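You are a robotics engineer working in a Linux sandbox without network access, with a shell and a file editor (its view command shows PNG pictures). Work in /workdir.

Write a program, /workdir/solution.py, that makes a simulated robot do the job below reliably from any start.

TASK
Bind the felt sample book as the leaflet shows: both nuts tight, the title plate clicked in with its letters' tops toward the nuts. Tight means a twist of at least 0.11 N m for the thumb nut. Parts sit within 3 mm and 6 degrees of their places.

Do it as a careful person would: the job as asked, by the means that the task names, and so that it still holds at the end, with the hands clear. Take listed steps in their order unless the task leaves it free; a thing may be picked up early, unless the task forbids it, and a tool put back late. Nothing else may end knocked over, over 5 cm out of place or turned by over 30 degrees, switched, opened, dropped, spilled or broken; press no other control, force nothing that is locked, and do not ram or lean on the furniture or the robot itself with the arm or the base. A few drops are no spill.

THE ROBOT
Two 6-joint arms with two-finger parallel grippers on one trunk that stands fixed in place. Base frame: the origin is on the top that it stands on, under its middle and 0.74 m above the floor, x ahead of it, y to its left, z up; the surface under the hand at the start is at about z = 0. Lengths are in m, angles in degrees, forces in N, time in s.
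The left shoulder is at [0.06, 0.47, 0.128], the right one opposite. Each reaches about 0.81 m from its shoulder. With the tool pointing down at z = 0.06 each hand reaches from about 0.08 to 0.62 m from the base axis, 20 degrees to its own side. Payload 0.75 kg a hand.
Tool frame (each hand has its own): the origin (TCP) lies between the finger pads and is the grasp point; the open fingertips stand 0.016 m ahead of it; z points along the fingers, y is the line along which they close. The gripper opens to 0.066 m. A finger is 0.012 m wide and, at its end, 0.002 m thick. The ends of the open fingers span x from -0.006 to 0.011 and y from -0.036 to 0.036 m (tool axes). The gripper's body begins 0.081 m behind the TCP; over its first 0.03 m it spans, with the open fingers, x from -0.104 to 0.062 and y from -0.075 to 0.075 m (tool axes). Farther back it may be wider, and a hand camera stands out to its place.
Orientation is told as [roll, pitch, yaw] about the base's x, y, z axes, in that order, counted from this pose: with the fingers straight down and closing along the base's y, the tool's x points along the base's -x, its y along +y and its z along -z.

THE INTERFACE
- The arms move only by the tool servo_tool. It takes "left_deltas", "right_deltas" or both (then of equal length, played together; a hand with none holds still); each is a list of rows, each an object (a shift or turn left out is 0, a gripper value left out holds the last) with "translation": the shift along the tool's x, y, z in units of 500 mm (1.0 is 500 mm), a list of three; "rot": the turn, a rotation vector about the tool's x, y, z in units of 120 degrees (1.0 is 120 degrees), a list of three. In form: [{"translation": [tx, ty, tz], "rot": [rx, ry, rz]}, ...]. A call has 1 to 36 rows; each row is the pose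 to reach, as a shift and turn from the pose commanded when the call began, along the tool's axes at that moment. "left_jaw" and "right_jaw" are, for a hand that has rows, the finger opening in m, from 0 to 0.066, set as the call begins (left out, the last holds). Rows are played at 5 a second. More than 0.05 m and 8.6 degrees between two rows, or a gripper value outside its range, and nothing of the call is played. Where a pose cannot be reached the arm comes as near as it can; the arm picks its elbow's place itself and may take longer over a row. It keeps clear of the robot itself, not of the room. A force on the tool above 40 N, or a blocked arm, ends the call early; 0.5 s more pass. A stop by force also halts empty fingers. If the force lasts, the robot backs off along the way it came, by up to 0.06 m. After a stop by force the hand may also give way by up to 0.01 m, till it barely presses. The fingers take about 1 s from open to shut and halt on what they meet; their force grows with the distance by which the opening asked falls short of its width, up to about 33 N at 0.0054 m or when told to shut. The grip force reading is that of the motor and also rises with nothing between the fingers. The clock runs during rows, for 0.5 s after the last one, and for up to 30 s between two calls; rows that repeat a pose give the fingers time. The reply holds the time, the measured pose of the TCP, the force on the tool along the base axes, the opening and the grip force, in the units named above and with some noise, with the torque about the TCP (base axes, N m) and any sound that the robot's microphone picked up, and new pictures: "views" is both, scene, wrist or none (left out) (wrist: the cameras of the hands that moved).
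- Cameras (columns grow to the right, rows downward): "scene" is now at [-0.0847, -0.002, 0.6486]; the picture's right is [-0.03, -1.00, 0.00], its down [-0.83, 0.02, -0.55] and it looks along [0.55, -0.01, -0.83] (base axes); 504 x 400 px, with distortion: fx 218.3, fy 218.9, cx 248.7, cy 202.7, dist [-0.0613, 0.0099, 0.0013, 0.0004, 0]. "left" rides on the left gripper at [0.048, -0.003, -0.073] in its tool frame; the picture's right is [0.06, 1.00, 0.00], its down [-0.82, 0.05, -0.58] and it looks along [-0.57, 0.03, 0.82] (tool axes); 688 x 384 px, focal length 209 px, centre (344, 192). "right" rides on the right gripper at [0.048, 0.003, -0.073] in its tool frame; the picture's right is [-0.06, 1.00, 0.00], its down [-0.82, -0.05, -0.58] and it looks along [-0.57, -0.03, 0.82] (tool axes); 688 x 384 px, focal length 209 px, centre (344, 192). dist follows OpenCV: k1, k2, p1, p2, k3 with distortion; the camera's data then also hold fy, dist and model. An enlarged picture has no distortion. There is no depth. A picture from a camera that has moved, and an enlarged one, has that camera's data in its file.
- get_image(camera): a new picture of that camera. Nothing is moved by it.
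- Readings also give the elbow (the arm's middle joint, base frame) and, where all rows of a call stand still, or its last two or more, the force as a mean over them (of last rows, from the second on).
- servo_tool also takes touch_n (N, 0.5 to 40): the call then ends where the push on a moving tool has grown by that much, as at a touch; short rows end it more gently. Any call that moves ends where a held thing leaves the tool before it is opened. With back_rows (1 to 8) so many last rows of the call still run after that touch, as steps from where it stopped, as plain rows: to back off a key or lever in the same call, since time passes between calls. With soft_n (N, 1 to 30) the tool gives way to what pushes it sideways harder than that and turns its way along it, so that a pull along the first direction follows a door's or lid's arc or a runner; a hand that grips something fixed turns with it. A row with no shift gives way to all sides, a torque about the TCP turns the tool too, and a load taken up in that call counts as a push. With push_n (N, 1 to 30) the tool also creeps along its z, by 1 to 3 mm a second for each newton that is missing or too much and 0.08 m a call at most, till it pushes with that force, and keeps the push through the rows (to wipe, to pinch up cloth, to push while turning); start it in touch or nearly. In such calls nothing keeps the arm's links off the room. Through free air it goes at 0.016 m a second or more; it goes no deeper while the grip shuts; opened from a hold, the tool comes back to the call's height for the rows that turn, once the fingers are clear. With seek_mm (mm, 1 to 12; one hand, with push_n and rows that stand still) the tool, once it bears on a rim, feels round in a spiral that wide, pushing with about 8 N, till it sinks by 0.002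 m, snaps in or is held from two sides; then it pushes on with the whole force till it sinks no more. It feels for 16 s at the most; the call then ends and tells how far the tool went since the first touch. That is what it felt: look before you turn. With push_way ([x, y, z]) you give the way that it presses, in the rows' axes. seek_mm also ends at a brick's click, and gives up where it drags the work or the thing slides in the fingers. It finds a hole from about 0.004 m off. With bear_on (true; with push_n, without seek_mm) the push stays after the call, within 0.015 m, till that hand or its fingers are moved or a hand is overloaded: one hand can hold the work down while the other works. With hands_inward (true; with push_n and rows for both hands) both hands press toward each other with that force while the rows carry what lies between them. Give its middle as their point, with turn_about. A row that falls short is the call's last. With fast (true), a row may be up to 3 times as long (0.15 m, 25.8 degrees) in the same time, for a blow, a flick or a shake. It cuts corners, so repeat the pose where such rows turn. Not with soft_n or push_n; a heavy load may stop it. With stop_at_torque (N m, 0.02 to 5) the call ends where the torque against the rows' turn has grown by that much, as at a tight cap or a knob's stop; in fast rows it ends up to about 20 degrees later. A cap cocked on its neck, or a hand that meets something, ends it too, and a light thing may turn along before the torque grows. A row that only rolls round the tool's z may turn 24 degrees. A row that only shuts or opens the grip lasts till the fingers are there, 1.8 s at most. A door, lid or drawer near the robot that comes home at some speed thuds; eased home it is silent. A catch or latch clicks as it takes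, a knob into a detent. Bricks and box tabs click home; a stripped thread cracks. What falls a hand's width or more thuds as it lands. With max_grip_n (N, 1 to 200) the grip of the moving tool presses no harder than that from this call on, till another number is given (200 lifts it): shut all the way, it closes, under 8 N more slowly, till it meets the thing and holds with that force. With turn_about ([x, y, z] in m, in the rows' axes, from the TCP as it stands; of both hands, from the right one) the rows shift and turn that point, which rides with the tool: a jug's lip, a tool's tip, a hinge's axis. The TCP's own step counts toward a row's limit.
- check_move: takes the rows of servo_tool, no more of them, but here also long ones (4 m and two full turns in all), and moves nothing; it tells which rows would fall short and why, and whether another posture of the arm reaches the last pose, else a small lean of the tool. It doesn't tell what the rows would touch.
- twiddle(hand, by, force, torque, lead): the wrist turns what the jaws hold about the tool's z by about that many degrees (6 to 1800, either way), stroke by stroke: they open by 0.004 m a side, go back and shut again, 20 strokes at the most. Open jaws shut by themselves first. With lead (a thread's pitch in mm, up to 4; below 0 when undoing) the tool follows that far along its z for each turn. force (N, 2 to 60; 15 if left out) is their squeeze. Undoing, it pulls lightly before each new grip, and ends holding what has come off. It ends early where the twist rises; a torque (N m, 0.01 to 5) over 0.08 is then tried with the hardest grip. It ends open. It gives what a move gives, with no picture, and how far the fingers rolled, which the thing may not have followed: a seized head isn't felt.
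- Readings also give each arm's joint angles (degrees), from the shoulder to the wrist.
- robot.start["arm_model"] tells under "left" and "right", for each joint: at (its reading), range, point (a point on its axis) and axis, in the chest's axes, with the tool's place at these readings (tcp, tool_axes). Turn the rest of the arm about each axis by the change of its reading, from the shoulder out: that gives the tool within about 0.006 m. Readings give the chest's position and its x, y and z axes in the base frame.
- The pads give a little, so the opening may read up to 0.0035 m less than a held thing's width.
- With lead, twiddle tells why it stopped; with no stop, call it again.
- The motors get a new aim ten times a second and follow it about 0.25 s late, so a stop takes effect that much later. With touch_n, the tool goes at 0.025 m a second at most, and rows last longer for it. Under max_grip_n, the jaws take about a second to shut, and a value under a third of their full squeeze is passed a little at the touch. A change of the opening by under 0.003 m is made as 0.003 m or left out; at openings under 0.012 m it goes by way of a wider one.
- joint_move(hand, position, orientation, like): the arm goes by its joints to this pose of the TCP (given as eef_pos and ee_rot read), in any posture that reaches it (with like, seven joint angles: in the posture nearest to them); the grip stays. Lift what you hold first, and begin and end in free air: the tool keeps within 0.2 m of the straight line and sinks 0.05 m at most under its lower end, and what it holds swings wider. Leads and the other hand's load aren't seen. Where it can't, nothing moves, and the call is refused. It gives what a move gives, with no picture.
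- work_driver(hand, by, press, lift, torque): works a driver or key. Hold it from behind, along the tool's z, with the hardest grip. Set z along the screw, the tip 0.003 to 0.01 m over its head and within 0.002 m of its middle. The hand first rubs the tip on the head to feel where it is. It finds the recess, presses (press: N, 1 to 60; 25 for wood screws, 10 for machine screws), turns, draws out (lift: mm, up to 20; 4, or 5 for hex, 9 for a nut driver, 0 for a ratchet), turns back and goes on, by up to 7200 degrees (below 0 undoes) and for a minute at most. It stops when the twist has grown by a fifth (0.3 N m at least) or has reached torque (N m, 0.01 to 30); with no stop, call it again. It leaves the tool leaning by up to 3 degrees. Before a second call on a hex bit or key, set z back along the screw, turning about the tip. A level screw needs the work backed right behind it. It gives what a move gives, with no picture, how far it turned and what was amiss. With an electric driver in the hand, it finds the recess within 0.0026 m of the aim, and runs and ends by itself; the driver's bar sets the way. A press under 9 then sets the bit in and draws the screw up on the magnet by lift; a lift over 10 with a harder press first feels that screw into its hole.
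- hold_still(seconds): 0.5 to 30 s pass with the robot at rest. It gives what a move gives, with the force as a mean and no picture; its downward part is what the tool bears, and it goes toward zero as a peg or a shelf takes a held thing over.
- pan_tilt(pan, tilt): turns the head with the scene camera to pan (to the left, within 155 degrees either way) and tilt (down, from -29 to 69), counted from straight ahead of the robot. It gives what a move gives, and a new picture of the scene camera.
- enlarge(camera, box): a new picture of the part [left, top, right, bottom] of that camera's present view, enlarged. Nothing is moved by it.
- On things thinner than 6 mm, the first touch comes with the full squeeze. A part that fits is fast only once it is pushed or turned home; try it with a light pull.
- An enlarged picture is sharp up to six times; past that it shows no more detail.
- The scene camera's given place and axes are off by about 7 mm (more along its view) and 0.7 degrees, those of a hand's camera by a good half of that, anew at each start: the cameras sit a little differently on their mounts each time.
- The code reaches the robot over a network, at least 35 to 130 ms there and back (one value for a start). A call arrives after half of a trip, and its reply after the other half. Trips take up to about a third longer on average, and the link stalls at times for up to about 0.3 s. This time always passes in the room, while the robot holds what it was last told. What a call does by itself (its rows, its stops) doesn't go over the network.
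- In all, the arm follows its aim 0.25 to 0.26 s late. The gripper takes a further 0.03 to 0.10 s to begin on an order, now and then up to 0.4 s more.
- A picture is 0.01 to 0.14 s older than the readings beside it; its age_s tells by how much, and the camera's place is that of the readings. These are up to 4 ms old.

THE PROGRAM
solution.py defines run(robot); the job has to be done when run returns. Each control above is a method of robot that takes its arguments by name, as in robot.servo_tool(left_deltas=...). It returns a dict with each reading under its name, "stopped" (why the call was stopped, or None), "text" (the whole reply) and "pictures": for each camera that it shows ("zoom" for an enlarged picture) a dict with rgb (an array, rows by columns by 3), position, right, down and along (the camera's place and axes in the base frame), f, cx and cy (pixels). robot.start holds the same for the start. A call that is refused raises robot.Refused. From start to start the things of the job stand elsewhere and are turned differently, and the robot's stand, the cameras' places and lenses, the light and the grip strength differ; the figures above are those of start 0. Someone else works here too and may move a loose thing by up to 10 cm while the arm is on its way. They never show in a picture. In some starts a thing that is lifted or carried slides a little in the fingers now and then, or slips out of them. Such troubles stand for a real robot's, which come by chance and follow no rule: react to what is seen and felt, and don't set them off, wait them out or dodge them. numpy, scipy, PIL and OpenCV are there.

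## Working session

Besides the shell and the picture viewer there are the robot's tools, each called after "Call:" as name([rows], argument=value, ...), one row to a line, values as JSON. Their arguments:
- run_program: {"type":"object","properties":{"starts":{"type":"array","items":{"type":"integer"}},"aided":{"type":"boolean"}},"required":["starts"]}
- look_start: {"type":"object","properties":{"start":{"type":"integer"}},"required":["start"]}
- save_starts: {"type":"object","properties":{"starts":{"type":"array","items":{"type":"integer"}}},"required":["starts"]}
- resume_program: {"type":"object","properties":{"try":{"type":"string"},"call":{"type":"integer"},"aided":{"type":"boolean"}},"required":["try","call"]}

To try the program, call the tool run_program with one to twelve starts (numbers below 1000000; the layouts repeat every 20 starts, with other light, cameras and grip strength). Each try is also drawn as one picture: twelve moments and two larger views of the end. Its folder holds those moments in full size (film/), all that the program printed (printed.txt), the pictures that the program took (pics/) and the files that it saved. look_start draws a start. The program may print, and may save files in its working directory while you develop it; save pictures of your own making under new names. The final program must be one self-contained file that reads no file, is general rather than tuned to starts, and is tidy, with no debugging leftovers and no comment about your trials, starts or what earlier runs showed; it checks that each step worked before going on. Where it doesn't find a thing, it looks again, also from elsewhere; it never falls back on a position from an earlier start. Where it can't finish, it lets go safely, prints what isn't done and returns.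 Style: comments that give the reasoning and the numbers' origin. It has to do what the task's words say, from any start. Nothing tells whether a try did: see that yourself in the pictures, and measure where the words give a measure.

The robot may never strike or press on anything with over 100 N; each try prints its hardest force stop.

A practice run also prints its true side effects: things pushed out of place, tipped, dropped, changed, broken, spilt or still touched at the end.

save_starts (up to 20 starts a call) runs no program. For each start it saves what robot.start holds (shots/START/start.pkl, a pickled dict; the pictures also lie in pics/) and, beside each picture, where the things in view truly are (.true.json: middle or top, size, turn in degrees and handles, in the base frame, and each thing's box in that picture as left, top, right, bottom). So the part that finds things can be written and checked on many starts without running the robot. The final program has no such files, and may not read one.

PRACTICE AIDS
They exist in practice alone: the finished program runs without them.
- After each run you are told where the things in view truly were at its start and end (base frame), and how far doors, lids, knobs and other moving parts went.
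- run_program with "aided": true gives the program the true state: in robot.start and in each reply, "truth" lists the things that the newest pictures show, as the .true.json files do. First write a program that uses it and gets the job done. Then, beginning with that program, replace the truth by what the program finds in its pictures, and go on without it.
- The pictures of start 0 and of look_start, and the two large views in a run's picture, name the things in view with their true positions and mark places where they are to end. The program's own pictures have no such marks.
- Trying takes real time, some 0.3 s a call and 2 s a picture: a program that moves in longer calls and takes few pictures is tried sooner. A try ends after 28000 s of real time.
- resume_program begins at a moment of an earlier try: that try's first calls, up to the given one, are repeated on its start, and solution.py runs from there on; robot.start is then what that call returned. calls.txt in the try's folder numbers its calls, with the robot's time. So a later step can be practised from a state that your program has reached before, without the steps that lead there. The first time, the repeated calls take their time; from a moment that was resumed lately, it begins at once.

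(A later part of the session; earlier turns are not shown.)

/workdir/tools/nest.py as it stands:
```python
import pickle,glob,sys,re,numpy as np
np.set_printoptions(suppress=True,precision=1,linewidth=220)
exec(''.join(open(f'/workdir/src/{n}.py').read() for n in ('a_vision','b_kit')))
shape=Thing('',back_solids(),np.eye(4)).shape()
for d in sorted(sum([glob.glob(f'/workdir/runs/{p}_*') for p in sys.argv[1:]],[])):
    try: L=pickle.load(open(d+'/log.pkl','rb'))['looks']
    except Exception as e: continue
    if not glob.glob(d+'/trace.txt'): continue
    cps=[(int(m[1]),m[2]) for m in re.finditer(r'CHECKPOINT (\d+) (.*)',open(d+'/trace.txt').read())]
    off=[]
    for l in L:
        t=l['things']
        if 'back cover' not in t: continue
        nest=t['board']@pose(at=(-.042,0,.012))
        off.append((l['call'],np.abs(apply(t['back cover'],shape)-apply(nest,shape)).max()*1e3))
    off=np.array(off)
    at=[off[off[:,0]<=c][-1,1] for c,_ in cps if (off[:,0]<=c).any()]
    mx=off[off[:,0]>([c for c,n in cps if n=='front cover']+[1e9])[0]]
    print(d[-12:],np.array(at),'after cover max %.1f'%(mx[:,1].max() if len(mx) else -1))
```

Call:
run_program(starts=[220,221,222,223,224,225,226,227,228,229,230,231])

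```text
start 220: the program ran to its end; ended at 1304 s after 1038 calls; force stops 0; side effects: none; picture: runs/062_start220/film.png
truly, at the start (base frame, m): green sample leaf middle [0.275, 0.164, 0.022], turned -90.0 degrees; spacer strip middle [0.275, 0.325, 0.022], turned -90.0 degrees; blue sample leaf middle [0.455, -0.186, 0.022], turned -90.0 degrees; spacer strip middle [0.365, 0.325, 0.022], turned -90.0 degrees; red sample leaf middle [0.455, 0.164, 0.022], turned -90.0 degrees; spacer strip middle [0.455, 0.325, 0.022], turned -90.0 degrees; yellow sample leaf middle [0.275, -0.186, 0.022], turned -90.0 degrees; spacer strip middle [0.275, -0.345, 0.022], turned -90.0 degrees; pink sample leaf middle [0.365, 0.164, 0.022], turned -90.0 degrees; spacer strip middle [0.365, -0.345, 0.022], turned -90.0 degrees; front cover middle [0.365, -0.181, 0.023], turned -90.0 degrees; thumb nut middle [0.43, 0.059, 0.019], turned 75.0 degrees; thumb nut middle [0.388, 0.02, 0.019], turned -176.0 degrees; title plate middle [0.465, -0.01, 0.023], turned -90.0 degrees; back cover middle [0.305, -0.01, 0.033], turned -90.0 degrees; sample book kit board middle [0.365, -0.01, 0.01], turned -90.0 degrees
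truly, at the end (base frame, m): green sample leaf middle [0.304, -0.012, 0.019], turned -90.0 degrees; spacer strip middle [0.322, -0.01, 0.02], turned -90.0 degrees; blue sample leaf middle [0.304, -0.012, 0.024], turned -90.0 degrees; spacer strip middle [0.322, -0.01, 0.025], turned -90.0 degrees; red sample leaf middle [0.304, -0.012, 0.029], turned -90.0 degrees; spacer strip middle [0.322, -0.01, 0.03], turned -90.0 degrees; yellow sample leaf middle [0.304, -0.012, 0.034], turned -90.0 degrees; spacer strip middle [0.323, -0.011, 0.035], turned -90.0 degrees; pink sample leaf middle [0.304, -0.012, 0.039], turned -90.0 degrees; spacer strip middle [0.322, -0.011, 0.04], turned -90.0 degrees; front cover middle [0.304, -0.007, 0.044], turned -90.0 degrees; thumb nut middle [0.322, 0.029, 0.051], turned 46.0 degrees; thumb nut middle [0.322, -0.051, 0.051], turned -179.0 degrees; title plate middle [0.295, -0.008, 0.048], turned -91.0 degrees; back cover middle [0.304, -0.011, 0.033], turned -90.0 degrees; sample book kit board middle [0.365, -0.01, 0.01], turned -90.0 degrees
thumb nut: the book has left its nest
thumb nut: the book has left its nest
thumb nut: the book has left its nest
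thumb nut: the book has left its nest
thumb nut: the book has left its nest
thumb nut: the book has left its nest
thumb nut: the book has left its nest
thumb nut: the book has left its nest
The book is bound.
real 1254 cpu 81

start 221: the program ran to its end; ended at 947 s after 753 calls; force stops 0; side effects: none; picture: runs/062_start221/film.png
truly, at the start (base frame, m): green sample leaf middle [0.275, 0.164, 0.022], turned -90.0 degrees; spacer strip middle [0.275, 0.325, 0.022], turned -90.0 degrees; blue sample leaf middle [0.455, -0.186, 0.022], turned -90.0 degrees; spacer strip middle [0.365, 0.325, 0.022], turned -90.0 degrees; red sample leaf middle [0.455, 0.164, 0.022], turned -90.0 degrees; spacer strip middle [0.455, 0.325, 0.022], turned -90.0 degrees; yellow sample leaf middle [0.275, -0.186, 0.022], turned -90.0 degrees; spacer strip middle [0.275, -0.345, 0.022], turned -90.0 degrees; pink sample leaf middle [0.365, 0.164, 0.022], turned -90.0 degrees; spacer strip middle [0.365, -0.345, 0.022], turned -90.0 degrees; front cover middle [0.365, -0.181, 0.023], turned -90.0 degrees; thumb nut middle [0.47, 0.05, 0.019], turned 125.0 degrees; thumb nut middle [0.456, -0.071, 0.019], turned 67.0 degrees; title plate middle [0.465, -0.01, 0.023], turned -90.0 degrees; back cover middle [0.305, -0.01, 0.033], turned -90.0 degrees; sample book kit board middle [0.365, -0.01, 0.01], turned -90.0 degrees
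truly, at the end (base frame, m): green sample leaf middle [0.305, -0.012, 0.019], turned -91.0 degrees; blue sample leaf middle [0.305, -0.011, 0.024], turned -91.0 degrees; red sample leaf middle [0.304, -0.012, 0.029], turned -90.0 degrees; yellow sample leaf middle [0.305, -0.011, 0.034], turned -91.0 degrees; pink sample leaf middle [0.305, -0.013, 0.039], turned -90.0 degrees; front cover middle [0.305, -0.007, 0.044], turned -90.0 degrees; thumb nut middle [0.323, 0.029, 0.051], turned 78.0 degrees; thumb nut middle [0.323, -0.051, 0.051], turned 40.0 degrees; title plate middle [0.296, -0.007, 0.048], turned -91.0 degrees; back cover middle [0.305, -0.011, 0.033], turned -90.0 degrees; sample book kit board middle [0.365, -0.01, 0.01], turned -90.0 degrees
The book is bound.
real 1030 cpu 50

start 222: the program ran to its end; ended at 1110 s after 840 calls; force stops 0; side effects: none; picture: runs/062_start222/film.png
truly, at the start (base frame, m): green sample leaf middle [0.275, 0.164, 0.022], turned -90.0 degrees; spacer strip middle [0.275, 0.325, 0.022], turned -90.0 degrees; blue sample leaf middle [0.455, -0.186, 0.022], turned -90.0 degrees; spacer strip middle [0.365, 0.325, 0.022], turned -90.0 degrees; red sample leaf middle [0.455, 0.164, 0.022], turned -90.0 degrees; spacer strip middle [0.455, 0.325, 0.022], turned -90.0 degrees; yellow sample leaf middle [0.275, -0.186, 0.022], turned -90.0 degrees; spacer strip middle [0.275, -0.345, 0.022], turned -90.0 degrees; pink sample leaf middle [0.365, 0.164, 0.022], turned -90.0 degrees; spacer strip middle [0.365, -0.345, 0.022], turned -90.0 degrees; front cover middle [0.365, -0.181, 0.023], turned -90.0 degrees; thumb nut middle [0.388, -0.089, 0.019], turned 163.0 degrees; thumb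 nut middle [0.395, -0.013, 0.019], turned 69.0 degrees; title plate middle [0.465, -0.01, 0.023], turned -90.0 degrees; back cover middle [0.305, -0.01, 0.033], turned -90.0 degrees; sample book kit board middle [0.365, -0.01, 0.01], turned -90.0 degrees
truly, at the end (base frame, m): green sample leaf middle [0.304, -0.011, 0.019], turned -90.0 degrees; blue sample leaf middle [0.305, -0.011, 0.024], turned -90.0 degrees; red sample leaf middle [0.304, -0.011, 0.029], turned -90.0 degrees; yellow sample leaf middle [0.305, -0.011, 0.034], turned -90.0 degrees; pink sample leaf middle [0.304, -0.012, 0.039], turned -90.0 degrees; spacer strip middle [0.323, -0.011, 0.04], turned -90.0 degrees; front cover middle [0.305, -0.006, 0.044], turned -90.0 degrees; thumb nut middle [0.322, 0.029, 0.051], turned 6.0 degrees; thumb nut middle [0.322, -0.051, 0.051], turned 51.0 degrees; title plate middle [0.296, -0.006, 0.048], turned -91.0 degrees; back cover middle [0.304, -0.011, 0.033], turned -90.0 degrees; sample book kit board middle [0.365, -0.01, 0.01], turned -90.0 degrees
thumb nut: the book has left its nest
thumb nut: the book has left its nest
The book is bound.
real 1166 cpu 64

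start 223: the program ran to its end; ended at 1038 s after 808 calls; force stops 0; side effects: none; picture: runs/062_start223/film.png
truly, at the start (base frame, m): green sample leaf middle [0.275, 0.164, 0.022], turned -90.0 degrees; spacer strip middle [0.275, 0.325, 0.022], turned -90.0 degrees; blue sample leaf middle [0.455, -0.186, 0.022], turned -90.0 degrees; spacer strip middle [0.365, 0.325, 0.022], turned -90.0 degrees; red sample leaf middle [0.455, 0.164, 0.022], turned -90.0 degrees; spacer strip middle [0.455, 0.325, 0.022], turned -90.0 degrees; yellow sample leaf middle [0.275, -0.186, 0.022], turned -90.0 degrees; spacer strip middle [0.275, -0.345, 0.022], turned -90.0 degrees; pink sample leaf middle [0.365, 0.164, 0.022], turned -90.0 degrees; spacer strip middle [0.365, -0.345, 0.022], turned -90.0 degrees; front cover middle [0.365, -0.181, 0.023], turned -90.0 degrees; thumb nut middle [0.49, 0.051, 0.019], turned 110.0 degrees; thumb nut middle [0.377, -0.03, 0.019], turned -80.0 degrees; title plate middle [0.465, -0.01, 0.023], turned -90.0 degrees; back cover middle [0.305, -0.01, 0.033], turned -90.0 degrees; sample book kit board middle [0.365, -0.01, 0.01], turned -90.0 degrees
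truly, at the end (base frame, m): green sample leaf middle [0.304, -0.011, 0.019], turned -90.0 degrees; spacer strip middle [0.323, -0.011, 0.02], turned -90.0 degrees; blue sample leaf middle [0.305, -0.012, 0.024], turned -90.0 degrees; spacer strip middle [0.322, -0.01, 0.025], turned -90.0 degrees; red sample leaf middle [0.304, -0.012, 0.029], turned -90.0 degrees; spacer strip middle [0.322, -0.011, 0.03], turned -90.0 degrees; yellow sample leaf middle [0.304, -0.012, 0.034], turned -90.0 degrees; spacer strip middle [0.322, -0.011, 0.035], turned -90.0 degrees; pink sample leaf middle [0.304, -0.012, 0.039], turned -90.0 degrees; spacer strip middle [0.323, -0.011, 0.04], turned -90.0 degrees; front cover middle [0.305, -0.007, 0.044], turned -90.0 degrees; thumb nut middle [0.323, 0.03, 0.051], turned 69.0 degrees; thumb nut middle [0.322, -0.05, 0.051], turned -141.0 degrees; title plate middle [0.296, -0.006, 0.048], turned -91.0 degrees; back cover middle [0.305, -0.01, 0.033], turned -90.0 degrees; sample book kit board middle [0.365, -0.01, 0.01], turned -90.0 degrees
title plate: it is not where it was
The book is bound.
real 1126 cpu 60

start 224: the program ran to its end; ended at 1236 s after 947 calls; force stops 0; side effects: none; picture: runs/062_start224/film.png
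truly, at the start (base frame, m): green sample leaf middle [0.275, 0.214, 0.022], turned -90.0 degrees; spacer strip middle [0.275, 0.375, 0.022], turned -90.0 degrees; blue sample leaf middle [0.455, -0.136, 0.022], turned -90.0 degrees; spacer strip middle [0.365, 0.375, 0.022], turned -90.0 degrees; red sample leaf middle [0.455, 0.214, 0.022], turned -90.0 degrees; spacer strip middle [0.455, 0.375, 0.022], turned -90.0 degrees; yellow sample leaf middle [0.275, -0.136, 0.022], turned -90.0 degrees; spacer strip middle [0.275, -0.295, 0.022], turned -90.0 degrees; pink sample leaf middle [0.365, 0.214, 0.022], turned -90.0 degrees; spacer strip middle [0.365, -0.295, 0.022], turned -90.0 degrees; front cover middle [0.365, -0.131, 0.023], turned -90.0 degrees; thumb nut middle [0.503, 0.069, 0.019], turned 41.0 degrees; thumb nut middle [0.361, 0.05, 0.019], turned 50.0 degrees; title plate middle [0.465, 0.04, 0.023], turned -90.0 degrees; back cover middle [0.305, 0.04, 0.033], turned -90.0 degrees; sample book kit board middle [0.365, 0.04, 0.01], turned -90.0 degrees
truly, at the end (base frame, m): green sample leaf middle [0.306, 0.037, 0.019], turned -90.0 degrees; spacer strip middle [0.324, 0.039, 0.02], turned -90.0 degrees; blue sample leaf middle [0.306, 0.037, 0.024], turned -90.0 degrees; spacer strip middle [0.323, 0.039, 0.025], turned -90.0 degrees; red sample leaf middle [0.306, 0.038, 0.029], turned -90.0 degrees; spacer strip middle [0.324, 0.039, 0.03], turned -90.0 degrees; yellow sample leaf middle [0.306, 0.038, 0.034], turned -90.0 degrees; spacer strip middle [0.324, 0.039, 0.035], turned -90.0 degrees; pink sample leaf middle [0.306, 0.038, 0.039], turned -90.0 degrees; spacer strip middle [0.324, 0.039, 0.04], turned -90.0 degrees; front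 cover middle [0.306, 0.044, 0.044], turned -90.0 degrees; thumb nut middle [0.324, 0.079, 0.051], turned -9.0 degrees; thumb nut middle [0.323, -0.001, 0.051], turned -36.0 degrees; title plate middle [0.297, 0.044, 0.048], turned -90.0 degrees; back cover middle [0.306, 0.04, 0.033], turned -90.0 degrees; sample book kit board middle [0.365, 0.04, 0.01], turned -90.0 degrees
pink leaf: stopped in row 13 (left hand): the held thing left the tool; the commanded pose is now the measured one
pink leaf: it lay badly and has been moved
pink leaf: it lay badly and has been moved
The book is bound.
real 1270 cpu 83

start 225: the program ran to its end; ended at 926 s after 723 calls; force stops 0; side effects: none; picture: runs/062_start225/film.png
truly, at the start (base frame, m): green sample leaf middle [0.275, 0.164, 0.022], turned -90.0 degrees; spacer strip middle [0.275, 0.325, 0.022], turned -90.0 degrees; blue sample leaf middle [0.455, -0.186, 0.022], turned -90.0 degrees; spacer strip middle [0.365, 0.325, 0.022], turned -90.0 degrees; red sample leaf middle [0.455, 0.164, 0.022], turned -90.0 degrees; spacer strip middle [0.455, 0.325, 0.022], turned -90.0 degrees; yellow sample leaf middle [0.275, -0.186, 0.022], turned -90.0 degrees; spacer strip middle [0.275, -0.345, 0.022], turned -90.0 degrees; pink sample leaf middle [0.365, 0.164, 0.022], turned -90.0 degrees; spacer strip middle [0.365, -0.345, 0.022], turned -90.0 degrees; front cover middle [0.365, -0.181, 0.023], turned -90.0 degrees; thumb nut middle [0.383, 0.006, 0.019], turned 89.0 degrees; thumb nut middle [0.465, -0.081, 0.019], turned 46.0 degrees; title plate middle [0.465, -0.01, 0.023], turned -90.0 degrees; back cover middle [0.305, -0.01, 0.033], turned -90.0 degrees; sample book kit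 board middle [0.365, -0.01, 0.01], turned -90.0 degrees
truly, at the end (base frame, m): green sample leaf middle [0.304, -0.012, 0.019], turned -90.0 degrees; blue sample leaf middle [0.304, -0.012, 0.024], turned -90.0 degrees; red sample leaf middle [0.305, -0.013, 0.029], turned -90.0 degrees; yellow sample leaf middle [0.306, -0.013, 0.034], turned -90.0 degrees; pink sample leaf middle [0.304, -0.012, 0.039], turned -90.0 degrees; front cover middle [0.305, -0.007, 0.044], turned -90.0 degrees; thumb nut middle [0.323, 0.029, 0.051], turned -28.0 degrees; thumb nut middle [0.323, -0.051, 0.051], turned 6.0 degrees; title plate middle [0.296, -0.007, 0.048], turned -90.0 degrees; back cover middle [0.305, -0.011, 0.033], turned -90.0 degrees; sample book kit board middle [0.365, -0.01, 0.01], turned -90.0 degrees
The book is bound.
real 1059 cpu 50

start 226: the program ran to its end; ended at 867 s after 708 calls; force stops 0; side effects: none; picture: runs/062_start226/film.png
truly, at the start (base frame, m): green sample leaf middle [0.275, 0.114, 0.022], turned -90.0 degrees; spacer strip middle [0.275, 0.275, 0.022], turned -90.0 degrees; blue sample leaf middle [0.455, -0.236, 0.022], turned -90.0 degrees; spacer strip middle [0.365, 0.275, 0.022], turned -90.0 degrees; red sample leaf middle [0.455, 0.114, 0.022], turned -90.0 degrees; spacer strip middle [0.455, 0.275, 0.022], turned -90.0 degrees; yellow sample leaf middle [0.275, -0.236, 0.022], turned -90.0 degrees; spacer strip middle [0.275, -0.395, 0.022], turned -90.0 degrees; pink sample leaf middle [0.365, 0.114, 0.022], turned -90.0 degrees; spacer strip middle [0.365, -0.395, 0.022], turned -90.0 degrees; front cover middle [0.365, -0.231, 0.023], turned -90.0 degrees; thumb nut middle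 [0.423, -0.029, 0.019], turned -172.0 degrees; thumb nut middle [0.387, -0.145, 0.019], turned 150.0 degrees; title plate middle [0.465, -0.06, 0.023], turned -90.0 degrees; back cover middle [0.305, -0.06, 0.033], turned -90.0 degrees; sample book kit board middle [0.365, -0.06, 0.01], turned -90.0 degrees
truly, at the end (base frame, m): green sample leaf middle [0.306, -0.063, 0.019], turned -90.0 degrees; spacer strip middle [0.323, -0.061, 0.02], turned -90.0 degrees; blue sample leaf middle [0.305, -0.061, 0.024], turned -90.0 degrees; spacer strip middle [0.324, -0.061, 0.025], turned -90.0 degrees; red sample leaf middle [0.306, -0.062, 0.029], turned -90.0 degrees; spacer strip middle [0.323, -0.06, 0.03], turned -90.0 degrees; yellow sample leaf middle [0.305, -0.062, 0.034], turned -90.0 degrees; spacer strip middle [0.323, -0.061, 0.035], turned -90.0 degrees; pink sample leaf middle [0.304, -0.062, 0.039], turned -90.0 degrees; spacer strip middle [0.323, -0.061, 0.04], turned -90.0 degrees; front cover middle [0.305, -0.057, 0.044], turned -90.0 degrees; thumb nut middle [0.323, -0.02, 0.051], turned 169.0 degrees; thumb nut middle [0.323, -0.1, 0.051], turned 143.0 degrees; title plate middle [0.296, -0.057, 0.048], turned -90.0 degrees; back cover middle [0.305, -0.06, 0.033], turned -91.0 degrees; sample book kit board middle [0.365, -0.06, 0.01], turned -90.0 degrees
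The book is bound.
real 962 cpu 48

start 227: the program ran to its end; ended at 1015 s after 808 calls; force stops 0; side effects: none; picture: runs/062_start227/film.png
truly, at the start (base frame, m): green sample leaf middle [0.275, 0.164, 0.022], turned -90.0 degrees; spacer strip middle [0.275, 0.325, 0.022], turned -90.0 degrees; blue sample leaf middle [0.455, -0.186, 0.022], turned -90.0 degrees; spacer strip middle [0.365, 0.325, 0.022], turned -90.0 degrees; red sample leaf middle [0.455, 0.164, 0.022], turned -90.0 degrees; spacer strip middle [0.455, 0.325, 0.022], turned -90.0 degrees; yellow sample leaf middle [0.275, -0.186, 0.022], turned -90.0 degrees; spacer strip middle [0.275, -0.345, 0.022], turned -90.0 degrees; pink sample leaf middle [0.365, 0.164, 0.022], turned -90.0 degrees; spacer strip middle [0.365, -0.345, 0.022], turned -90.0 degrees; front cover middle [0.365, -0.181, 0.023], turned -90.0 degrees; thumb nut middle [0.449, 0.06, 0.019], turned -132.0 degrees; thumb nut middle [0.4, 0.072, 0.019], turned -149.0 degrees; title plate middle [0.465, -0.01, 0.023], turned -90.0 degrees; back cover middle [0.305, -0.01, 0.033], turned -90.0 degrees; sample book kit board middle [0.365, -0.01, 0.01], turned -90.0 degrees
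truly, at the end (base frame, m): green sample leaf middle [0.305, -0.013, 0.019], turned -90.0 degrees; spacer strip middle [0.323, -0.012, 0.02], turned -90.0 degrees; blue sample leaf middle [0.304, -0.013, 0.024], turned -90.0 degrees; spacer strip middle [0.323, -0.012, 0.025], turned -90.0 degrees; red sample leaf middle [0.304, -0.013, 0.029], turned -90.0 degrees; spacer strip middle [0.323, -0.012, 0.03], turned -90.0 degrees; yellow sample leaf middle [0.305, -0.013, 0.034], turned -90.0 degrees; spacer strip middle [0.322, -0.011, 0.035], turned -90.0 degrees; pink sample leaf middle [0.305, -0.013, 0.039], turned -90.0 degrees; spacer strip middle [0.323, -0.011, 0.04], turned -90.0 degrees; front cover middle [0.305, -0.007, 0.044], turned -90.0 degrees; thumb nut middle [0.323, 0.029, 0.051], turned -177.0 degrees; thumb nut middle [0.322, -0.051, 0.051], turned 138.0 degrees; title plate middle [0.296, -0.007, 0.048], turned -91.0 degrees; back cover middle [0.305, -0.011, 0.033], turned -90.0 degrees; sample book kit board middle [0.365, -0.01, 0.01], turned -90.0 degrees
The book is bound.
real 1078 cpu 53

start 228: the program ran to its end; ended at 1004 s after 757 calls; force stops 0; side effects: none; picture: runs/062_start228/film.png
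truly, at the start (base frame, m): green sample leaf middle [0.275, 0.164, 0.022], turned -90.0 degrees; spacer strip middle [0.275, 0.325, 0.022], turned -90.0 degrees; blue sample leaf middle [0.455, -0.186, 0.022], turned -90.0 degrees; spacer strip middle [0.365, 0.325, 0.022], turned -90.0 degrees; red sample leaf middle [0.455, 0.164, 0.022], turned -90.0 degrees; spacer strip middle [0.455, 0.325, 0.022], turned -90.0 degrees; yellow sample leaf middle [0.275, -0.186, 0.022], turned -90.0 degrees; spacer strip middle [0.275, -0.345, 0.022], turned -90.0 degrees; pink sample leaf middle [0.365, 0.164, 0.022], turned -90.0 degrees; spacer strip middle [0.365, -0.345, 0.022], turned -90.0 degrees; front cover middle [0.365, -0.181, 0.023], turned -90.0 degrees; thumb nut middle [0.485, 0.068, 0.019], turned 78.0 degrees; thumb nut middle [0.43, -0.072, 0.019], turned -56.0 degrees; title plate middle [0.465, -0.01, 0.023], turned -90.0 degrees; back cover middle [0.305, -0.01, 0.033], turned -90.0 degrees; sample book kit board middle [0.365, -0.01, 0.01], turned -90.0 degrees
truly, at the end (base frame, m): green sample leaf middle [0.304, -0.013, 0.019], turned -90.0 degrees; blue sample leaf middle [0.304, -0.013, 0.024], turned -90.0 degrees; red sample leaf middle [0.305, -0.013, 0.029], turned -90.0 degrees; yellow sample leaf middle [0.304, -0.013, 0.034], turned -90.0 degrees; pink sample leaf middle [0.304, -0.013, 0.039], turned -90.0 degrees; spacer strip middle [0.323, -0.011, 0.04], turned -90.0 degrees; front cover middle [0.305, -0.006, 0.044], turned -90.0 degrees; thumb nut middle [0.322, 0.029, 0.051], turned 14.0 degrees; thumb nut middle [0.322, -0.051, 0.051], turned -95.0 degrees; title plate middle [0.296, -0.006, 0.048], turned -91.0 degrees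; back cover middle [0.304, -0.011, 0.033], turned -90.0 degrees; sample book kit board middle [0.365, -0.01, 0.01], turned -90.0 degrees
The book is bound.
real 1060 cpu 50

start 229: the program ran to its end; ended at 1063 s after 777 calls; force stops 0; side effects: none; picture: runs/062_start229/film.png
truly, at the start (base frame, m): green sample leaf middle [0.275, 0.164, 0.022], turned -90.0 degrees; spacer strip middle [0.275, 0.325, 0.022], turned -90.0 degrees; blue sample leaf middle [0.455, -0.186, 0.022], turned -90.0 degrees; spacer strip middle [0.365, 0.325, 0.022], turned -90.0 degrees; red sample leaf middle [0.455, 0.164, 0.022], turned -90.0 degrees; spacer strip middle [0.455, 0.325, 0.022], turned -90.0 degrees; yellow sample leaf middle [0.275, -0.186, 0.022], turned -90.0 degrees; spacer strip middle [0.275, -0.345, 0.022], turned -90.0 degrees; pink sample leaf middle [0.365, 0.164, 0.022], turned -90.0 degrees; spacer strip middle [0.365, -0.345, 0.022], turned -90.0 degrees; front cover middle [0.365, -0.181, 0.023], turned -90.0 degrees; thumb nut middle [0.5, -0.034, 0.019], turned 167.0 degrees; thumb nut middle [0.432, -0.089, 0.019], turned -44.0 degrees; title plate middle [0.465, -0.01, 0.023], turned -90.0 degrees; back cover middle [0.305, -0.01, 0.033], turned -90.0 degrees; sample book kit board middle [0.365, -0.01, 0.01], turned -90.0 degrees
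truly, at the end (base frame, m): green sample leaf middle [0.304, -0.012, 0.019], turned -90.0 degrees; blue sample leaf middle [0.304, -0.011, 0.024], turned -90.0 degrees; red sample leaf middle [0.304, -0.012, 0.029], turned -90.0 degrees; yellow sample leaf middle [0.305, -0.012, 0.034], turned -90.0 degrees; pink sample leaf middle [0.305, -0.012, 0.039], turned -90.0 degrees; front cover middle [0.304, -0.007, 0.044], turned -90.0 degrees; thumb nut middle [0.322, 0.029, 0.051], turned -177.0 degrees; thumb nut middle [0.322, -0.051, 0.051], turned -63.0 degrees; title plate middle [0.295, -0.007, 0.048], turned -90.0 degrees; back cover middle [0.304, -0.011, 0.033], turned -90.0 degrees; sample book kit board middle [0.365, -0.01, 0.01], turned -90.0 degrees
pink leaf: stopped in row 6 (left hand): the held thing left the tool; the commanded pose is now the measured one
pink leaf: it hung on the posts
The book is bound.
real 1140 cpu 75

start 230: the program ran to its end; ended at 1170 s after 855 calls; force stops 0; side effects: none; picture: runs/062_start230/film.png
truly, at the start (base frame, m): green sample leaf middle [0.275, 0.214, 0.022], turned -90.0 degrees; spacer strip middle [0.275, 0.375, 0.022], turned -90.0 degrees; blue sample leaf middle [0.455, -0.136, 0.022], turned -90.0 degrees; spacer strip middle [0.365, 0.375, 0.022], turned -90.0 degrees; red sample leaf middle [0.455, 0.214, 0.022], turned -90.0 degrees; spacer strip middle [0.455, 0.375, 0.022], turned -90.0 degrees; yellow sample leaf middle [0.275, -0.136, 0.022], turned -90.0 degrees; spacer strip middle [0.275, -0.295, 0.022], turned -90.0 degrees; pink sample leaf middle [0.365, 0.214, 0.022], turned -90.0 degrees; spacer strip middle [0.365, -0.295, 0.022], turned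 -90.0 degrees; front cover middle [0.365, -0.131, 0.023], turned -90.0 degrees; thumb nut middle [0.524, -0.004, 0.011], turned 2.0 degrees; thumb nut middle [0.397, 0.106, 0.019], turned 6.0 degrees; title plate middle [0.465, 0.04, 0.023], turned -90.0 degrees; back cover middle [0.305, 0.04, 0.033], turned -90.0 degrees; sample book kit board middle [0.365, 0.04, 0.01], turned -90.0 degrees
truly, at the end (base frame, m): green sample leaf middle [0.306, 0.04, 0.019], turned -90.0 degrees; spacer strip middle [0.323, 0.041, 0.02], turned -91.0 degrees; blue sample leaf middle [0.306, 0.04, 0.024], turned -91.0 degrees; spacer strip middle [0.324, 0.041, 0.025], turned -90.0 degrees; red sample leaf middle [0.306, 0.039, 0.029], turned -90.0 degrees; spacer strip middle [0.324, 0.041, 0.03], turned -90.0 degrees; yellow sample leaf middle [0.306, 0.04, 0.034], turned -91.0 degrees; spacer strip middle [0.324, 0.04, 0.035], turned -90.0 degrees; pink sample leaf middle [0.305, 0.04, 0.039], turned -91.0 degrees; spacer strip middle [0.324, 0.04, 0.04], turned -90.0 degrees; front cover middle [0.306, 0.044, 0.044], turned -90.0 degrees; thumb nut middle [0.324, 0.081, 0.051], turned 155.0 degrees; thumb nut middle [0.323, 0.001, 0.051], turned -32.0 degrees; title plate middle [0.297, 0.044, 0.048], turned -90.0 degrees; back cover middle [0.305, 0.041, 0.033], turned -90.0 degrees; sample book kit board middle [0.365, 0.04, 0.01], turned -90.0 degrees
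front cover: the book is not where it was
thumb nut: it lay tipped and has been turned
thumb nut: it lay tipped and has been turned
thumb nut: it lay tipped and has been turned
thumb nut: it lay tipped and has been turned
thumb nut: it is not where it was
title plate: it is not where it was
The book is bound.
real 1185 cpu 105

start 231: the program ran to its end; ended at 926 s after 723 calls; force stops 0; side effects: none; picture: runs/062_start231/film.png
truly, at the start (base frame, m): green sample leaf middle [0.275, 0.214, 0.022], turned -90.0 degrees; spacer strip middle [0.275, 0.375, 0.022], turned -90.0 degrees; blue sample leaf middle [0.455, -0.136, 0.022], turned -90.0 degrees; spacer strip middle [0.365, 0.375, 0.022], turned -90.0 degrees; red sample leaf middle [0.455, 0.214, 0.022], turned -90.0 degrees; spacer strip middle [0.455, 0.375, 0.022], turned -90.0 degrees; yellow sample leaf middle [0.275, -0.136, 0.022], turned -90.0 degrees; spacer strip middle [0.275, -0.295, 0.022], turned -90.0 degrees; pink sample leaf middle [0.365, 0.214, 0.022], turned -90.0 degrees; spacer strip middle [0.365, -0.295, 0.022], turned -90.0 degrees; front cover middle [0.365, -0.131, 0.023], turned -90.0 degrees; thumb nut middle [0.386, -0.031, 0.019], turned 52.0 degrees; thumb nut middle [0.475, -0.044, 0.019], turned -7.0 degrees; title plate middle [0.465, 0.04, 0.023], turned -90.0 degrees; back cover middle [0.305, 0.04, 0.033], turned -90.0 degrees; sample book kit board middle [0.365, 0.04, 0.01], turned -90.0 degrees
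truly, at the end (base frame, m): green sample leaf middle [0.306, 0.038, 0.019], turned -90.0 degrees; spacer strip middle [0.324, 0.04, 0.02], turned -90.0 degrees; blue sample leaf middle [0.305, 0.039, 0.024], turned -90.0 degrees; spacer strip middle [0.324, 0.04, 0.025], turned -90.0 degrees; red sample leaf middle [0.306, 0.038, 0.029], turned -90.0 degrees; spacer strip middle [0.324, 0.04, 0.03], turned -90.0 degrees; yellow sample leaf middle [0.306, 0.04, 0.034], turned -90.0 degrees; spacer strip middle [0.323, 0.04, 0.035], turned -90.0 degrees; pink sample leaf middle [0.305, 0.039, 0.039], turned -90.0 degrees; spacer strip middle [0.324, 0.04, 0.04], turned -91.0 degrees; front cover middle [0.306, 0.044, 0.044], turned -91.0 degrees; thumb nut middle [0.323, 0.0, 0.051], turned 12.0 degrees; thumb nut middle [0.324, 0.08, 0.051], turned -34.0 degrees; title plate middle [0.297, 0.044, 0.048], turned -91.0 degrees; back cover middle [0.305, 0.04, 0.033], turned -90.0 degrees; sample book kit board middle [0.365, 0.04, 0.01], turned -90.0 degrees
The book is bound.
real 985 cpu 48
```

```bash
cd /workdir; awk '/CHECKPOINT .* front cover/{f=1} f' runs/062_start220/trace.txt | grep -v "friction" | cut -c1-175 | grep -n -B4 -A5 "left its nest" | head -120; python tools/jolt.py 062; python tools/nest.py 062
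```

```text
20-  look 90 call 474 left blur 0.5 met 0.94 of 458 back cover:39/40 thumb nut:42/45 thumb nut:39/39
21-  look 91 call 476 left blur 0.4 met 0.95 of 390 back cover:0/0 thumb nut:37/48 thumb nut:33/37
22-   dry [0.12 0.3  1.77]
23-  look 92 call 481 left blur 0.6 met 0.86 of 381 back cover:0/0 thumb nut:43/56 thumb nut:30/32
24:thumb nut: the book has left its nest
25-  look 93 call 487 right blur 1.6 met 0.95 of 510 back cover:11/15 thumb nut:53/60 thumb nut:47/47
26-  look 94 call 488 right blur 0.8 met 0.96 of 507 back cover:10/15 thumb nut:52/59 thumb nut:48/48
27-  lies True 0.83 [-0.05 -0.03 -0.12  0.38 -0.2  -0.02]
28-CHECKPOINT 488 nut on
29-  look 95 call 491 left blur 0.6 met 0.97 of 385 back cover:0/0 thumb nut:37/48 thumb nut:34/34
--
34-   stroke nut -2.4 miss [ 0.4  -0.15  0.37] went [-0.57  0.68 -0.84] 0.0165 [ 0.05  0.01  0.03  0.02  0.01 -0.05 -0.02  0.03 -0.08]
35-  look 100 call 517 left blur 0.5 met 0.87 of 382 back cover:0/0 thumb nut:32/47 thumb nut:39/41
36-   stroke nut -3.2 miss [-0.14 -0.58 -1.32] went [ 2.6   1.47 -1.22] 0.0157 [-0.01  0.01  0.02  0.02  0.04  0.01  0.03 -0.04]
37-  look 101 call 530 left blur 0.4 met 0.88 of 381 back cover:0/0 thumb nut:36/49 thumb nut:35/35
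38:thumb nut: the book has left its nest
39-  look 102 call 536 right blur 0.7 met 0.84 of 632 back cover:18/77 thumb nut:49/62 thumb nut:47/47
40-  look 103 call 537 right blur 0.6 met 0.82 of 631 back cover:17/76 thumb nut:49/64 thumb nut:47/47
41-  lies True 0.81 [ 0.17 -0.14 -0.22  0.57  0.18  0.03]
42-CHECKPOINT 537 nut on
43-  look 104 call 540 left blur 0.6 met 0.97 of 383 back cover:0/0 thumb nut:27/37 thumb nut:35/35
--
52-   stroke nut -5.0 miss [-0.54  0.26 -1.72] went [ 1.52  0.54 -0.71] 0.0157 [ 0.02  0.02  0.07  0.04  0.05  0.01  0.03  0.01 -0.03]
53-  look 111 call 594 left blur 0.4 met 0.88 of 378 back cover:0/0 thumb nut:38/54 thumb nut:35/36
54-   stroke nut -5.9 miss [-0.07 -0.08 -2.07] went [ 1.59  0.02 -1.41] 0.0157 [ 0.03 -0.01 -0.01 -0.03  0.04  0.   -0.01  0.03 -0.03]
55-  look 112 call 608 left blur 0.4 met 0.88 of 378 back cover:0/0 thumb nut:35/54 thumb nut:36/36
56:thumb nut: the book has left its nest
57-  look 113 call 614 right blur 0.8 met 0.85 of 620 back cover:32/78 thumb nut:48/61 thumb nut:50/50
58-  look 114 call 615 right blur 0.6 met 0.88 of 613 back cover:33/75 thumb nut:44/59 thumb nut:48/48
59-  lies True 0.79 [ 0.09 -0.11 -0.06  0.4   0.1   0.03]
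60-CHECKPOINT 615 nut on
61-  look 115 call 618 left blur 0.5 met 0.96 of 387 back cover:0/0 thumb nut:35/47 thumb nut:34/34
--
98-  look 133 call 731 right blur 0.6 met 0.83 of 467 back cover:16/16 thumb nut:11/21 thumb nut:41/47
99-  look 134 call 734 right blur 0.6 met 0.89 of 414 back cover:4/6 thumb nut:11/26 thumb nut:39/53
100-  look 135 call 737 right blur 0.4 met 0.96 of 435 back cover:0/0 thumb nut:0/0 thumb nut:28/43
101-  look 136 call 739 right blur 0.4 met 0.70 of 479 back cover:35/44 thumb nut:37/56 thumb nut:48/52
102:thumb nut: the book has left its nest
103-  look 137 call 744 right blur 1.3 met 0.80 of 591 back cover:9/70 thumb nut:45/61 thumb nut:67/95
104-  look 138 call 745 right blur 0.7 met 0.80 of 590 back cover:12/71 thumb nut:42/61 thumb nut:69/96
105-  lies True 0.86 [ 0.02  0.37  2.26 -0.61 -0.14 -0.03]
106-CHECKPOINT 745 nut on
107-  look 139 call 747 right blur 0.8 met 0.90 of 481 back cover:36/45 thumb nut:40/57 thumb nut:57/59
--
110-  look 142 call 756 right blur 0.4 met 0.91 of 380 back cover:0/0 thumb nut:0/0 thumb nut:34/46
111-  look 143 call 758 right blur 0.3 met 0.89 of 480 back cover:36/43 thumb nut:50/62 thumb nut:53/55
112-   stroke nut -4.7 miss [-0.06 -1.28  0.98] went [ 0.96 -1.59 -0.47] 0.0168 [-0.01  0.03  0.07 -0.02  0.03 -0.   -0.05  0.02  0.02]
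113-  look 144 call 773 right blur 0.5 met 0.84 of 439 back cover:34/38 thumb nut:54/67 thumb nut:54/57
114:thumb nut: the book has left its nest
115-  look 145 call 778 right blur 1.4 met 0.79 of 654 back cover:19/71 thumb nut:42/58 thumb nut:62/91
116-  look 146 call 779 right blur 0.7 met 0.85 of 648 back cover:26/70 thumb nut:46/61 thumb nut:65/92
117-  lies True 0.86 [-0.02  0.    1.85  0.11 -0.22  0.03]
118-CHECKPOINT 779 nut on
119-  look 147 call 781 right blur 0.8 met 0.91 of 473 back cover:35/41 thumb nut:36/57 thumb nut:54/57
--
124-   stroke nut -5.2 miss [ 0.52 -1.02 -0.31] went [ 0.12 -1.76 -0.57] 0.0168 [ 0.08  0.02  0.03  0.    0.04 -0.04  0.07  0.05  0.01  0.03 -0.01  0.03  0.01  0.09]
125-  look 152 call 812 right blur 0.5 met 0.73 of 433 back cover:22/27 thumb nut:15/80 thumb nut:53/62
126-   stroke nut -5.7 miss [-0.3   0.04  0.41] went [-0.19  0.33 -0.55] 0.0157 [-0.03  0.01  0.07 -0.01 -0.    0.02  0.02  0.04  0.05  0.05  0.01  0.02]
127-  look 153 call 829 right blur 0.4 met 0.82 of 442 back cover:22/29 thumb nut:60/72 thumb nut:54/61
128:thumb nut: the book has left its nest
129-  look 154 call 834 right blur 1.4 met 0.81 of 658 back cover:16/71 thumb nut:49/61 thumb nut:68/94
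130-  look 155 call 835 right blur 0.7 met 0.82 of 585 back cover:16/69 thumb nut:42/58 thumb nut:65/91
131-  lies True 0.88 [-0.    0.04  1.52  0.01 -0.16  0.01]
132-CHECKPOINT 835 nut on
133-  look 156 call 837 right blur 0.8 met 0.91 of 487 back cover:38/45 thumb nut:47/62 thumb nut:55/57
134-  look 157 call 840 right blur 0.4 met 0.93 of 481 back cover:18/36 thumb nut:16/21 thumb nut:39/48
135-  look 158 call 843 right blur 0.3 met 0.82 of 445 back cover:5/39 thumb nut:13/22 thumb nut:38/53
136-  look 159 call 846 right blur 0.3 met 0.88 of 399 back cover:0/0 thumb nut:0/0 thumb nut:30/46
137-  look 160 call 848 right blur 0.3 met 0.73 of 480 back cover:35/45 thumb nut:48/59 thumb nut:52/54
138:thumb nut: the book has left its nest
139-  look 161 call 853 right blur 1.4 met 0.80 of 650 back cover:14/70 thumb nut:49/62 thumb nut:70/95
140-  look 162 call 854 right blur 0.7 met 0.80 of 653 back cover:18/71 thumb nut:43/59 thumb nut:69/96
141-  lies True 0.87 [ 0.02 -0.04  2.15  0.14 -0.12  0.01]
142-CHECKPOINT 854 nut on
143-  look 163 call 856 right blur 0.8 met 0.90 of 479 back cover:35/43 thumb nut:43/62 thumb nut:49/53
144-  look 164 call 859 right blur 0.4 met 0.83 of 477 back cover:27/36 thumb nut:15/21 thumb nut:41/46
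145-  look 165 call 862 right blur 0.4 met 0.82 of 429 back cover:5/23 thumb nut:14/25 thumb nut:36/51
146-  look 166 call 865 right blur 0.3 met 0.92 of 433 back cover:0/0 thumb nut:0/0 thumb nut:31/45
147-  look 167 call 867 right blur 0.3 met 0.71 of 475 back cover:32/44 thumb nut:41/61 thumb nut:44/53
148:thumb nut: the book has left its nest
149-  look 168 call 872 right blur 1.3 met 0.80 of 647 back cover:22/71 thumb nut:50/61 thumb nut:67/93
150-  look 169 call 873 right blur 0.7 met 0.84 of 644 back cover:28/69 thumb nut:47/62 thumb nut:64/90
151-  lies True 0.89 [ 0.01 -0.01  2.37  0.18 -0.19  0.04]
152-CHECKPOINT 873 nut on
153-  look 170 call 875 right blur 0.8 met 0.90 of 482 back cover:34/43 thumb nut:47/60 thumb nut:52/56
green leaf   12 two looks 0 moved [0.9 1.2 1.3] dx [-0.5 -0.4  0.5  0.8  1. ] z [-33.2 -17.8 -14.6 -13.5 -12.9]
spacer 1     12 two looks 0 moved [0.6 1.1 1.4] dx [-0.6 -0.6 -0.1  0.3  0.5] z [-17.5 -17.4 -15.5 -14.4 -12.8]
blue leaf    12 two looks 0 moved [0.6 0.9 1.1] dx [-0.9 -0.7 -0.1  0.3  0.3] z [-16.1 -16.  -14.3 -13.2 -13. ]
spacer 2     12 two looks 1 moved [0.7 1.  1.1] dx [-0.8 -0.8  0.   0.5  0.9] z [-25.4 -17.  -14.5 -13.1 -12.2]
red leaf     12 two looks 0 moved [0.3 0.6 1. ] dx [-0.5 -0.1 -0.   0.3  0.3] z [-25.3 -18.1 -14.3 -13.1 -12.6]
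spacer 3     12 two looks 0 moved [0.6 1.1 1.7] dx [-0.5 -0.3  0.3  0.7  0.8] z [-23.7 -16.6 -14.8 -13.7 -12.6]
yellow leaf  12 two looks 0 moved [0.4 0.8 0.8] dx [-0.5 -0.4 -0.1  0.1  0.2] z [-19.3 -17.2 -14.1 -12.5 -12.2]
spacer 4     12 two looks 2 moved [0.7 1.6 1.7] dx [-0.3 -0.1  0.5  1.2  1.4] z [-18.7 -17.6 -16.1 -15.4 -15. ]
pink leaf    11 two looks 0 moved [0.5 0.6 0.9] dx [-0.5 -0.3 -0.1  0.4  0.6] z [-16.3 -15.9 -14.8 -14.  -13.2]
spacer 5     12 two looks 4 moved [0.7 1.9 2.4] dx [-1.8 -1.1 -0.2  0.9  1.7] z [-14.7 -14.6 -13.6 -12.2 -12. ]
front cover  12 two looks 0 moved [0.3 0.4 0.4] dx [-0.2 -0.2  0.1  0.2  0.2] z [-13.3 -12.9 -12.  -11.4 -11.3]
062_start220 [0.7 0.8 0.8 1.3 1.4 2.1 1.5 1.5 2.3 4.9 1.6 1.6 1.4 1.2 1.2 1.8 1.4 1.1 1.  1.1 1.1 1.1 1.1 1.4] after cover max 3.2
062_start221 [1.1 0.8 1.1 1.4 1.3 1.9 0.8 0.7 1.3 1.3 0.6 1.3 1.  1.1 1.2 1.4] after cover max 1.7
062_start222 [1.  1.1 1.  1.8 1.2 1.3 1.4 2.3 1.2 1.1 0.9 1.6 0.9 1.3 0.8 0.7 1.  0.6] after cover max 20.7
062_start223 [0.6 1.1 0.9 0.9 1.1 0.6 0.8 1.4 0.8 1.3 1.1 1.1 0.5 0.9 0.4 0.9] after cover max 1.3
062_start224 [1.1 1.2 1.5 1.6 1.4 1.9 1.4 1.5 0.9 2.2 1.9 1.4 1.4 1.1 1.7 1.1] after cover max 2.0
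062_start225 [1.1 0.9 1.  0.8 1.1 2.1 1.3 1.3 1.1 1.  1.  1.1 0.7 0.6 0.7 0.6] after cover max 1.6
062_start226 [1.3 1.4 1.4 1.  0.8 1.5 0.7 1.3 1.  1.4 1.4 1.8 0.9 0.6 0.9 1. ] after cover max 1.9
062_start227 [1.  1.2 1.4 1.4 0.9 1.1 0.9 1.  1.4 2.  1.7 1.6 1.1 1.5 1.3 1.3] after cover max 2.0
062_start228 [1.  0.8 1.5 1.1 0.9 1.  0.9 1.3 0.9 1.2 0.6 0.8 0.8 0.9 1.1 0.6] after cover max 1.6
062_start229 [0.6 0.9 1.  1.1 1.  1.  1.  1.2 1.  1.1 1.1 1.1 0.9 0.9 0.7 1.1] after cover max 1.4
062_start230 [1.2 1.2 1.3 1.5 1.4 1.  0.9 1.1 1.1 0.5 0.7 1.  1.1 1.2 1.7 1.1] after cover max 1.7
062_start231 [1.1 1.5 1.5 1.6 1.2 2.  1.  2.5 1.2 1.5 1.6 1.9 1.7 1.2 1.5 1.6] after cover max 1.9
```

```bash
cd /workdir && grep -B4 -A5 "left its nest" runs/062_start222/trace.txt | cut -c1-175; grep -B12 -A8 "book is not where" runs/062_start230/trace.txt | cut -c1-175
```

```text
   stroke nut -8.7 miss [-1.3   0.26 -0.09] went [-0.5  -1.51 -0.45] 0.0158 [0.02 0.09 0.06 0.05 0.03 0.07 0.17 0.23]
  look 109 call 693 left blur 0.3 met 0.95 of 422 back cover:0/0 thumb nut:0/0 thumb nut:37/59
   dry [-0.14  2.65  0.1 ]
  look 110 call 697 left blur 0.3 met 0.94 of 422 back cover:0/0 thumb nut:0/0 thumb nut:35/60
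thumb nut: the book has left its nest
  look 111 call 703 right blur 1.4 met 0.80 of 625 back cover:39/69 thumb nut:58/91 thumb nut:39/56
  look 112 call 704 right blur 0.7 met 0.85 of 668 back cover:54/71 thumb nut:60/91 thumb nut:45/57
  lies True 0.77 [-0.45  0.23  0.27 -0.34 -0.7  -0.  ]
CHECKPOINT 704 nut on
  look 113 call 707 left blur 0.6 met 0.96 of 441 back cover:0/0 thumb nut:0/0 thumb nut:33/50
--
   friction [-0.   -0.02  0.04 -0.   -0.03  0.02] [-1.63  0.37  0.02 -0.23  0.03 -0.05]
  look 117 call 718 left blur 0.3 met 0.97 of 439 back cover:0/0 thumb nut:0/0 thumb nut:41/53
   stroke nut -8.7 miss [-0.42 -0.23  0.98] went [-0.88 -1.1   0.81] 0.0158 [0.22]
  look 118 call 725 left blur 0.5 met 0.93 of 425 back cover:0/0 thumb nut:0/0 thumb nut:35/59
thumb nut: the book has left its nest
  look 119 call 731 right blur 0.7 met 0.58 of 595 back cover:21/70 thumb nut:30/89 thumb nut:44/59
  look 120 call 732 right blur 0.6 met 0.88 of 646 back cover:42/64 thumb nut:65/93 thumb nut:45/57
  look 121 call 733 right blur 0.6 met 0.87 of 632 back cover:42/66 thumb nut:62/89 thumb nut:43/57
  nest [True, True] [-4.59 -0.49  0.    0.    0.   -1.48]
  shut 0.0551 [ -17.53    4.41    3.29 1000.  ]
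   back moved [-0.04  0.13  0.    0.   -0.02 -0.09] grip [ 0.03 -0.01 -0.05 -0.18  0.14  0.05]
   seen [ 0.31  0.45 -4.68 -0.77  0.82 -0.1 ] [1.0, 1.4, -1.0]
   centred [ 0.31  0.45 -4.68 -0.77  0.82 -0.1 ] [1.0, 1.4, -1.0]
   ledge [ -0.36  -0.55 -13.27  -1.42   1.3   -0.04] [-4.1, -6.3, -1.1]
  look 59 call 290 right blur 1.0 met 0.68 of 538 back cover:7/14 thumb nut:0/0 thumb nut:6/6
  lies True 1.00 [ 0.39 -0.42 -0.37 -0.06  0.06 -0.08]
CHECKPOINT 290 spacer 5
== front cover
  look 60 call 292 right blur 1.0 met 0.96 of 573 back cover:9/10 thumb nut:0/0 thumb nut:2/7
  shut 0.0509 [ -18.12    3.1     2.41 1000.  ]
  look 61 call 303 right blur 1.4 met 0.95 of 648 back cover:11/15 front cover:269/271 thumb nut:0/0 thumb nut:6/8
  look 62 call 304 right blur 0.6 met 0.91 of 676 back cover:11/18 front cover:268/272 thumb nut:0/0 thumb nut:6/8
front cover: the book is not where it was
  look 63 call 312 right blur 1.2 met 0.92 of 414 back cover:7/8 thumb nut:8/10 thumb nut:0/0
  candidate [ 369.71 -126.02   20.  ]
  look 64 call 314 right blur 0.9 met 0.91 of 340 back cover:2/2 thumb nut:8/8 thumb nut:0/0
  ways [(141, 0), (135, 0), (135, 0), (135, 0), (135, 0), (134, 0), (134, 0), (134, 0)] [ 387.18 -126.83   20.  ]
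  look 65 call 317 left blur 1.5 met 0.67 of 686 back cover:32/66 thumb nut:0/0 thumb nut:70/70
  look 66 call 320 right blur 0.9 met 0.97 of 576 back cover:3/3 thumb nut:0/0 thumb nut:2/8
  shut 0.0507 [ -18.72    3.13    2.8  1000.  ]
  look 67 call 337 right blur 1.4 met 0.95 of 575 back cover:22/24 front cover:292/295 thumb nut:0/0 thumb nut:0/0
```

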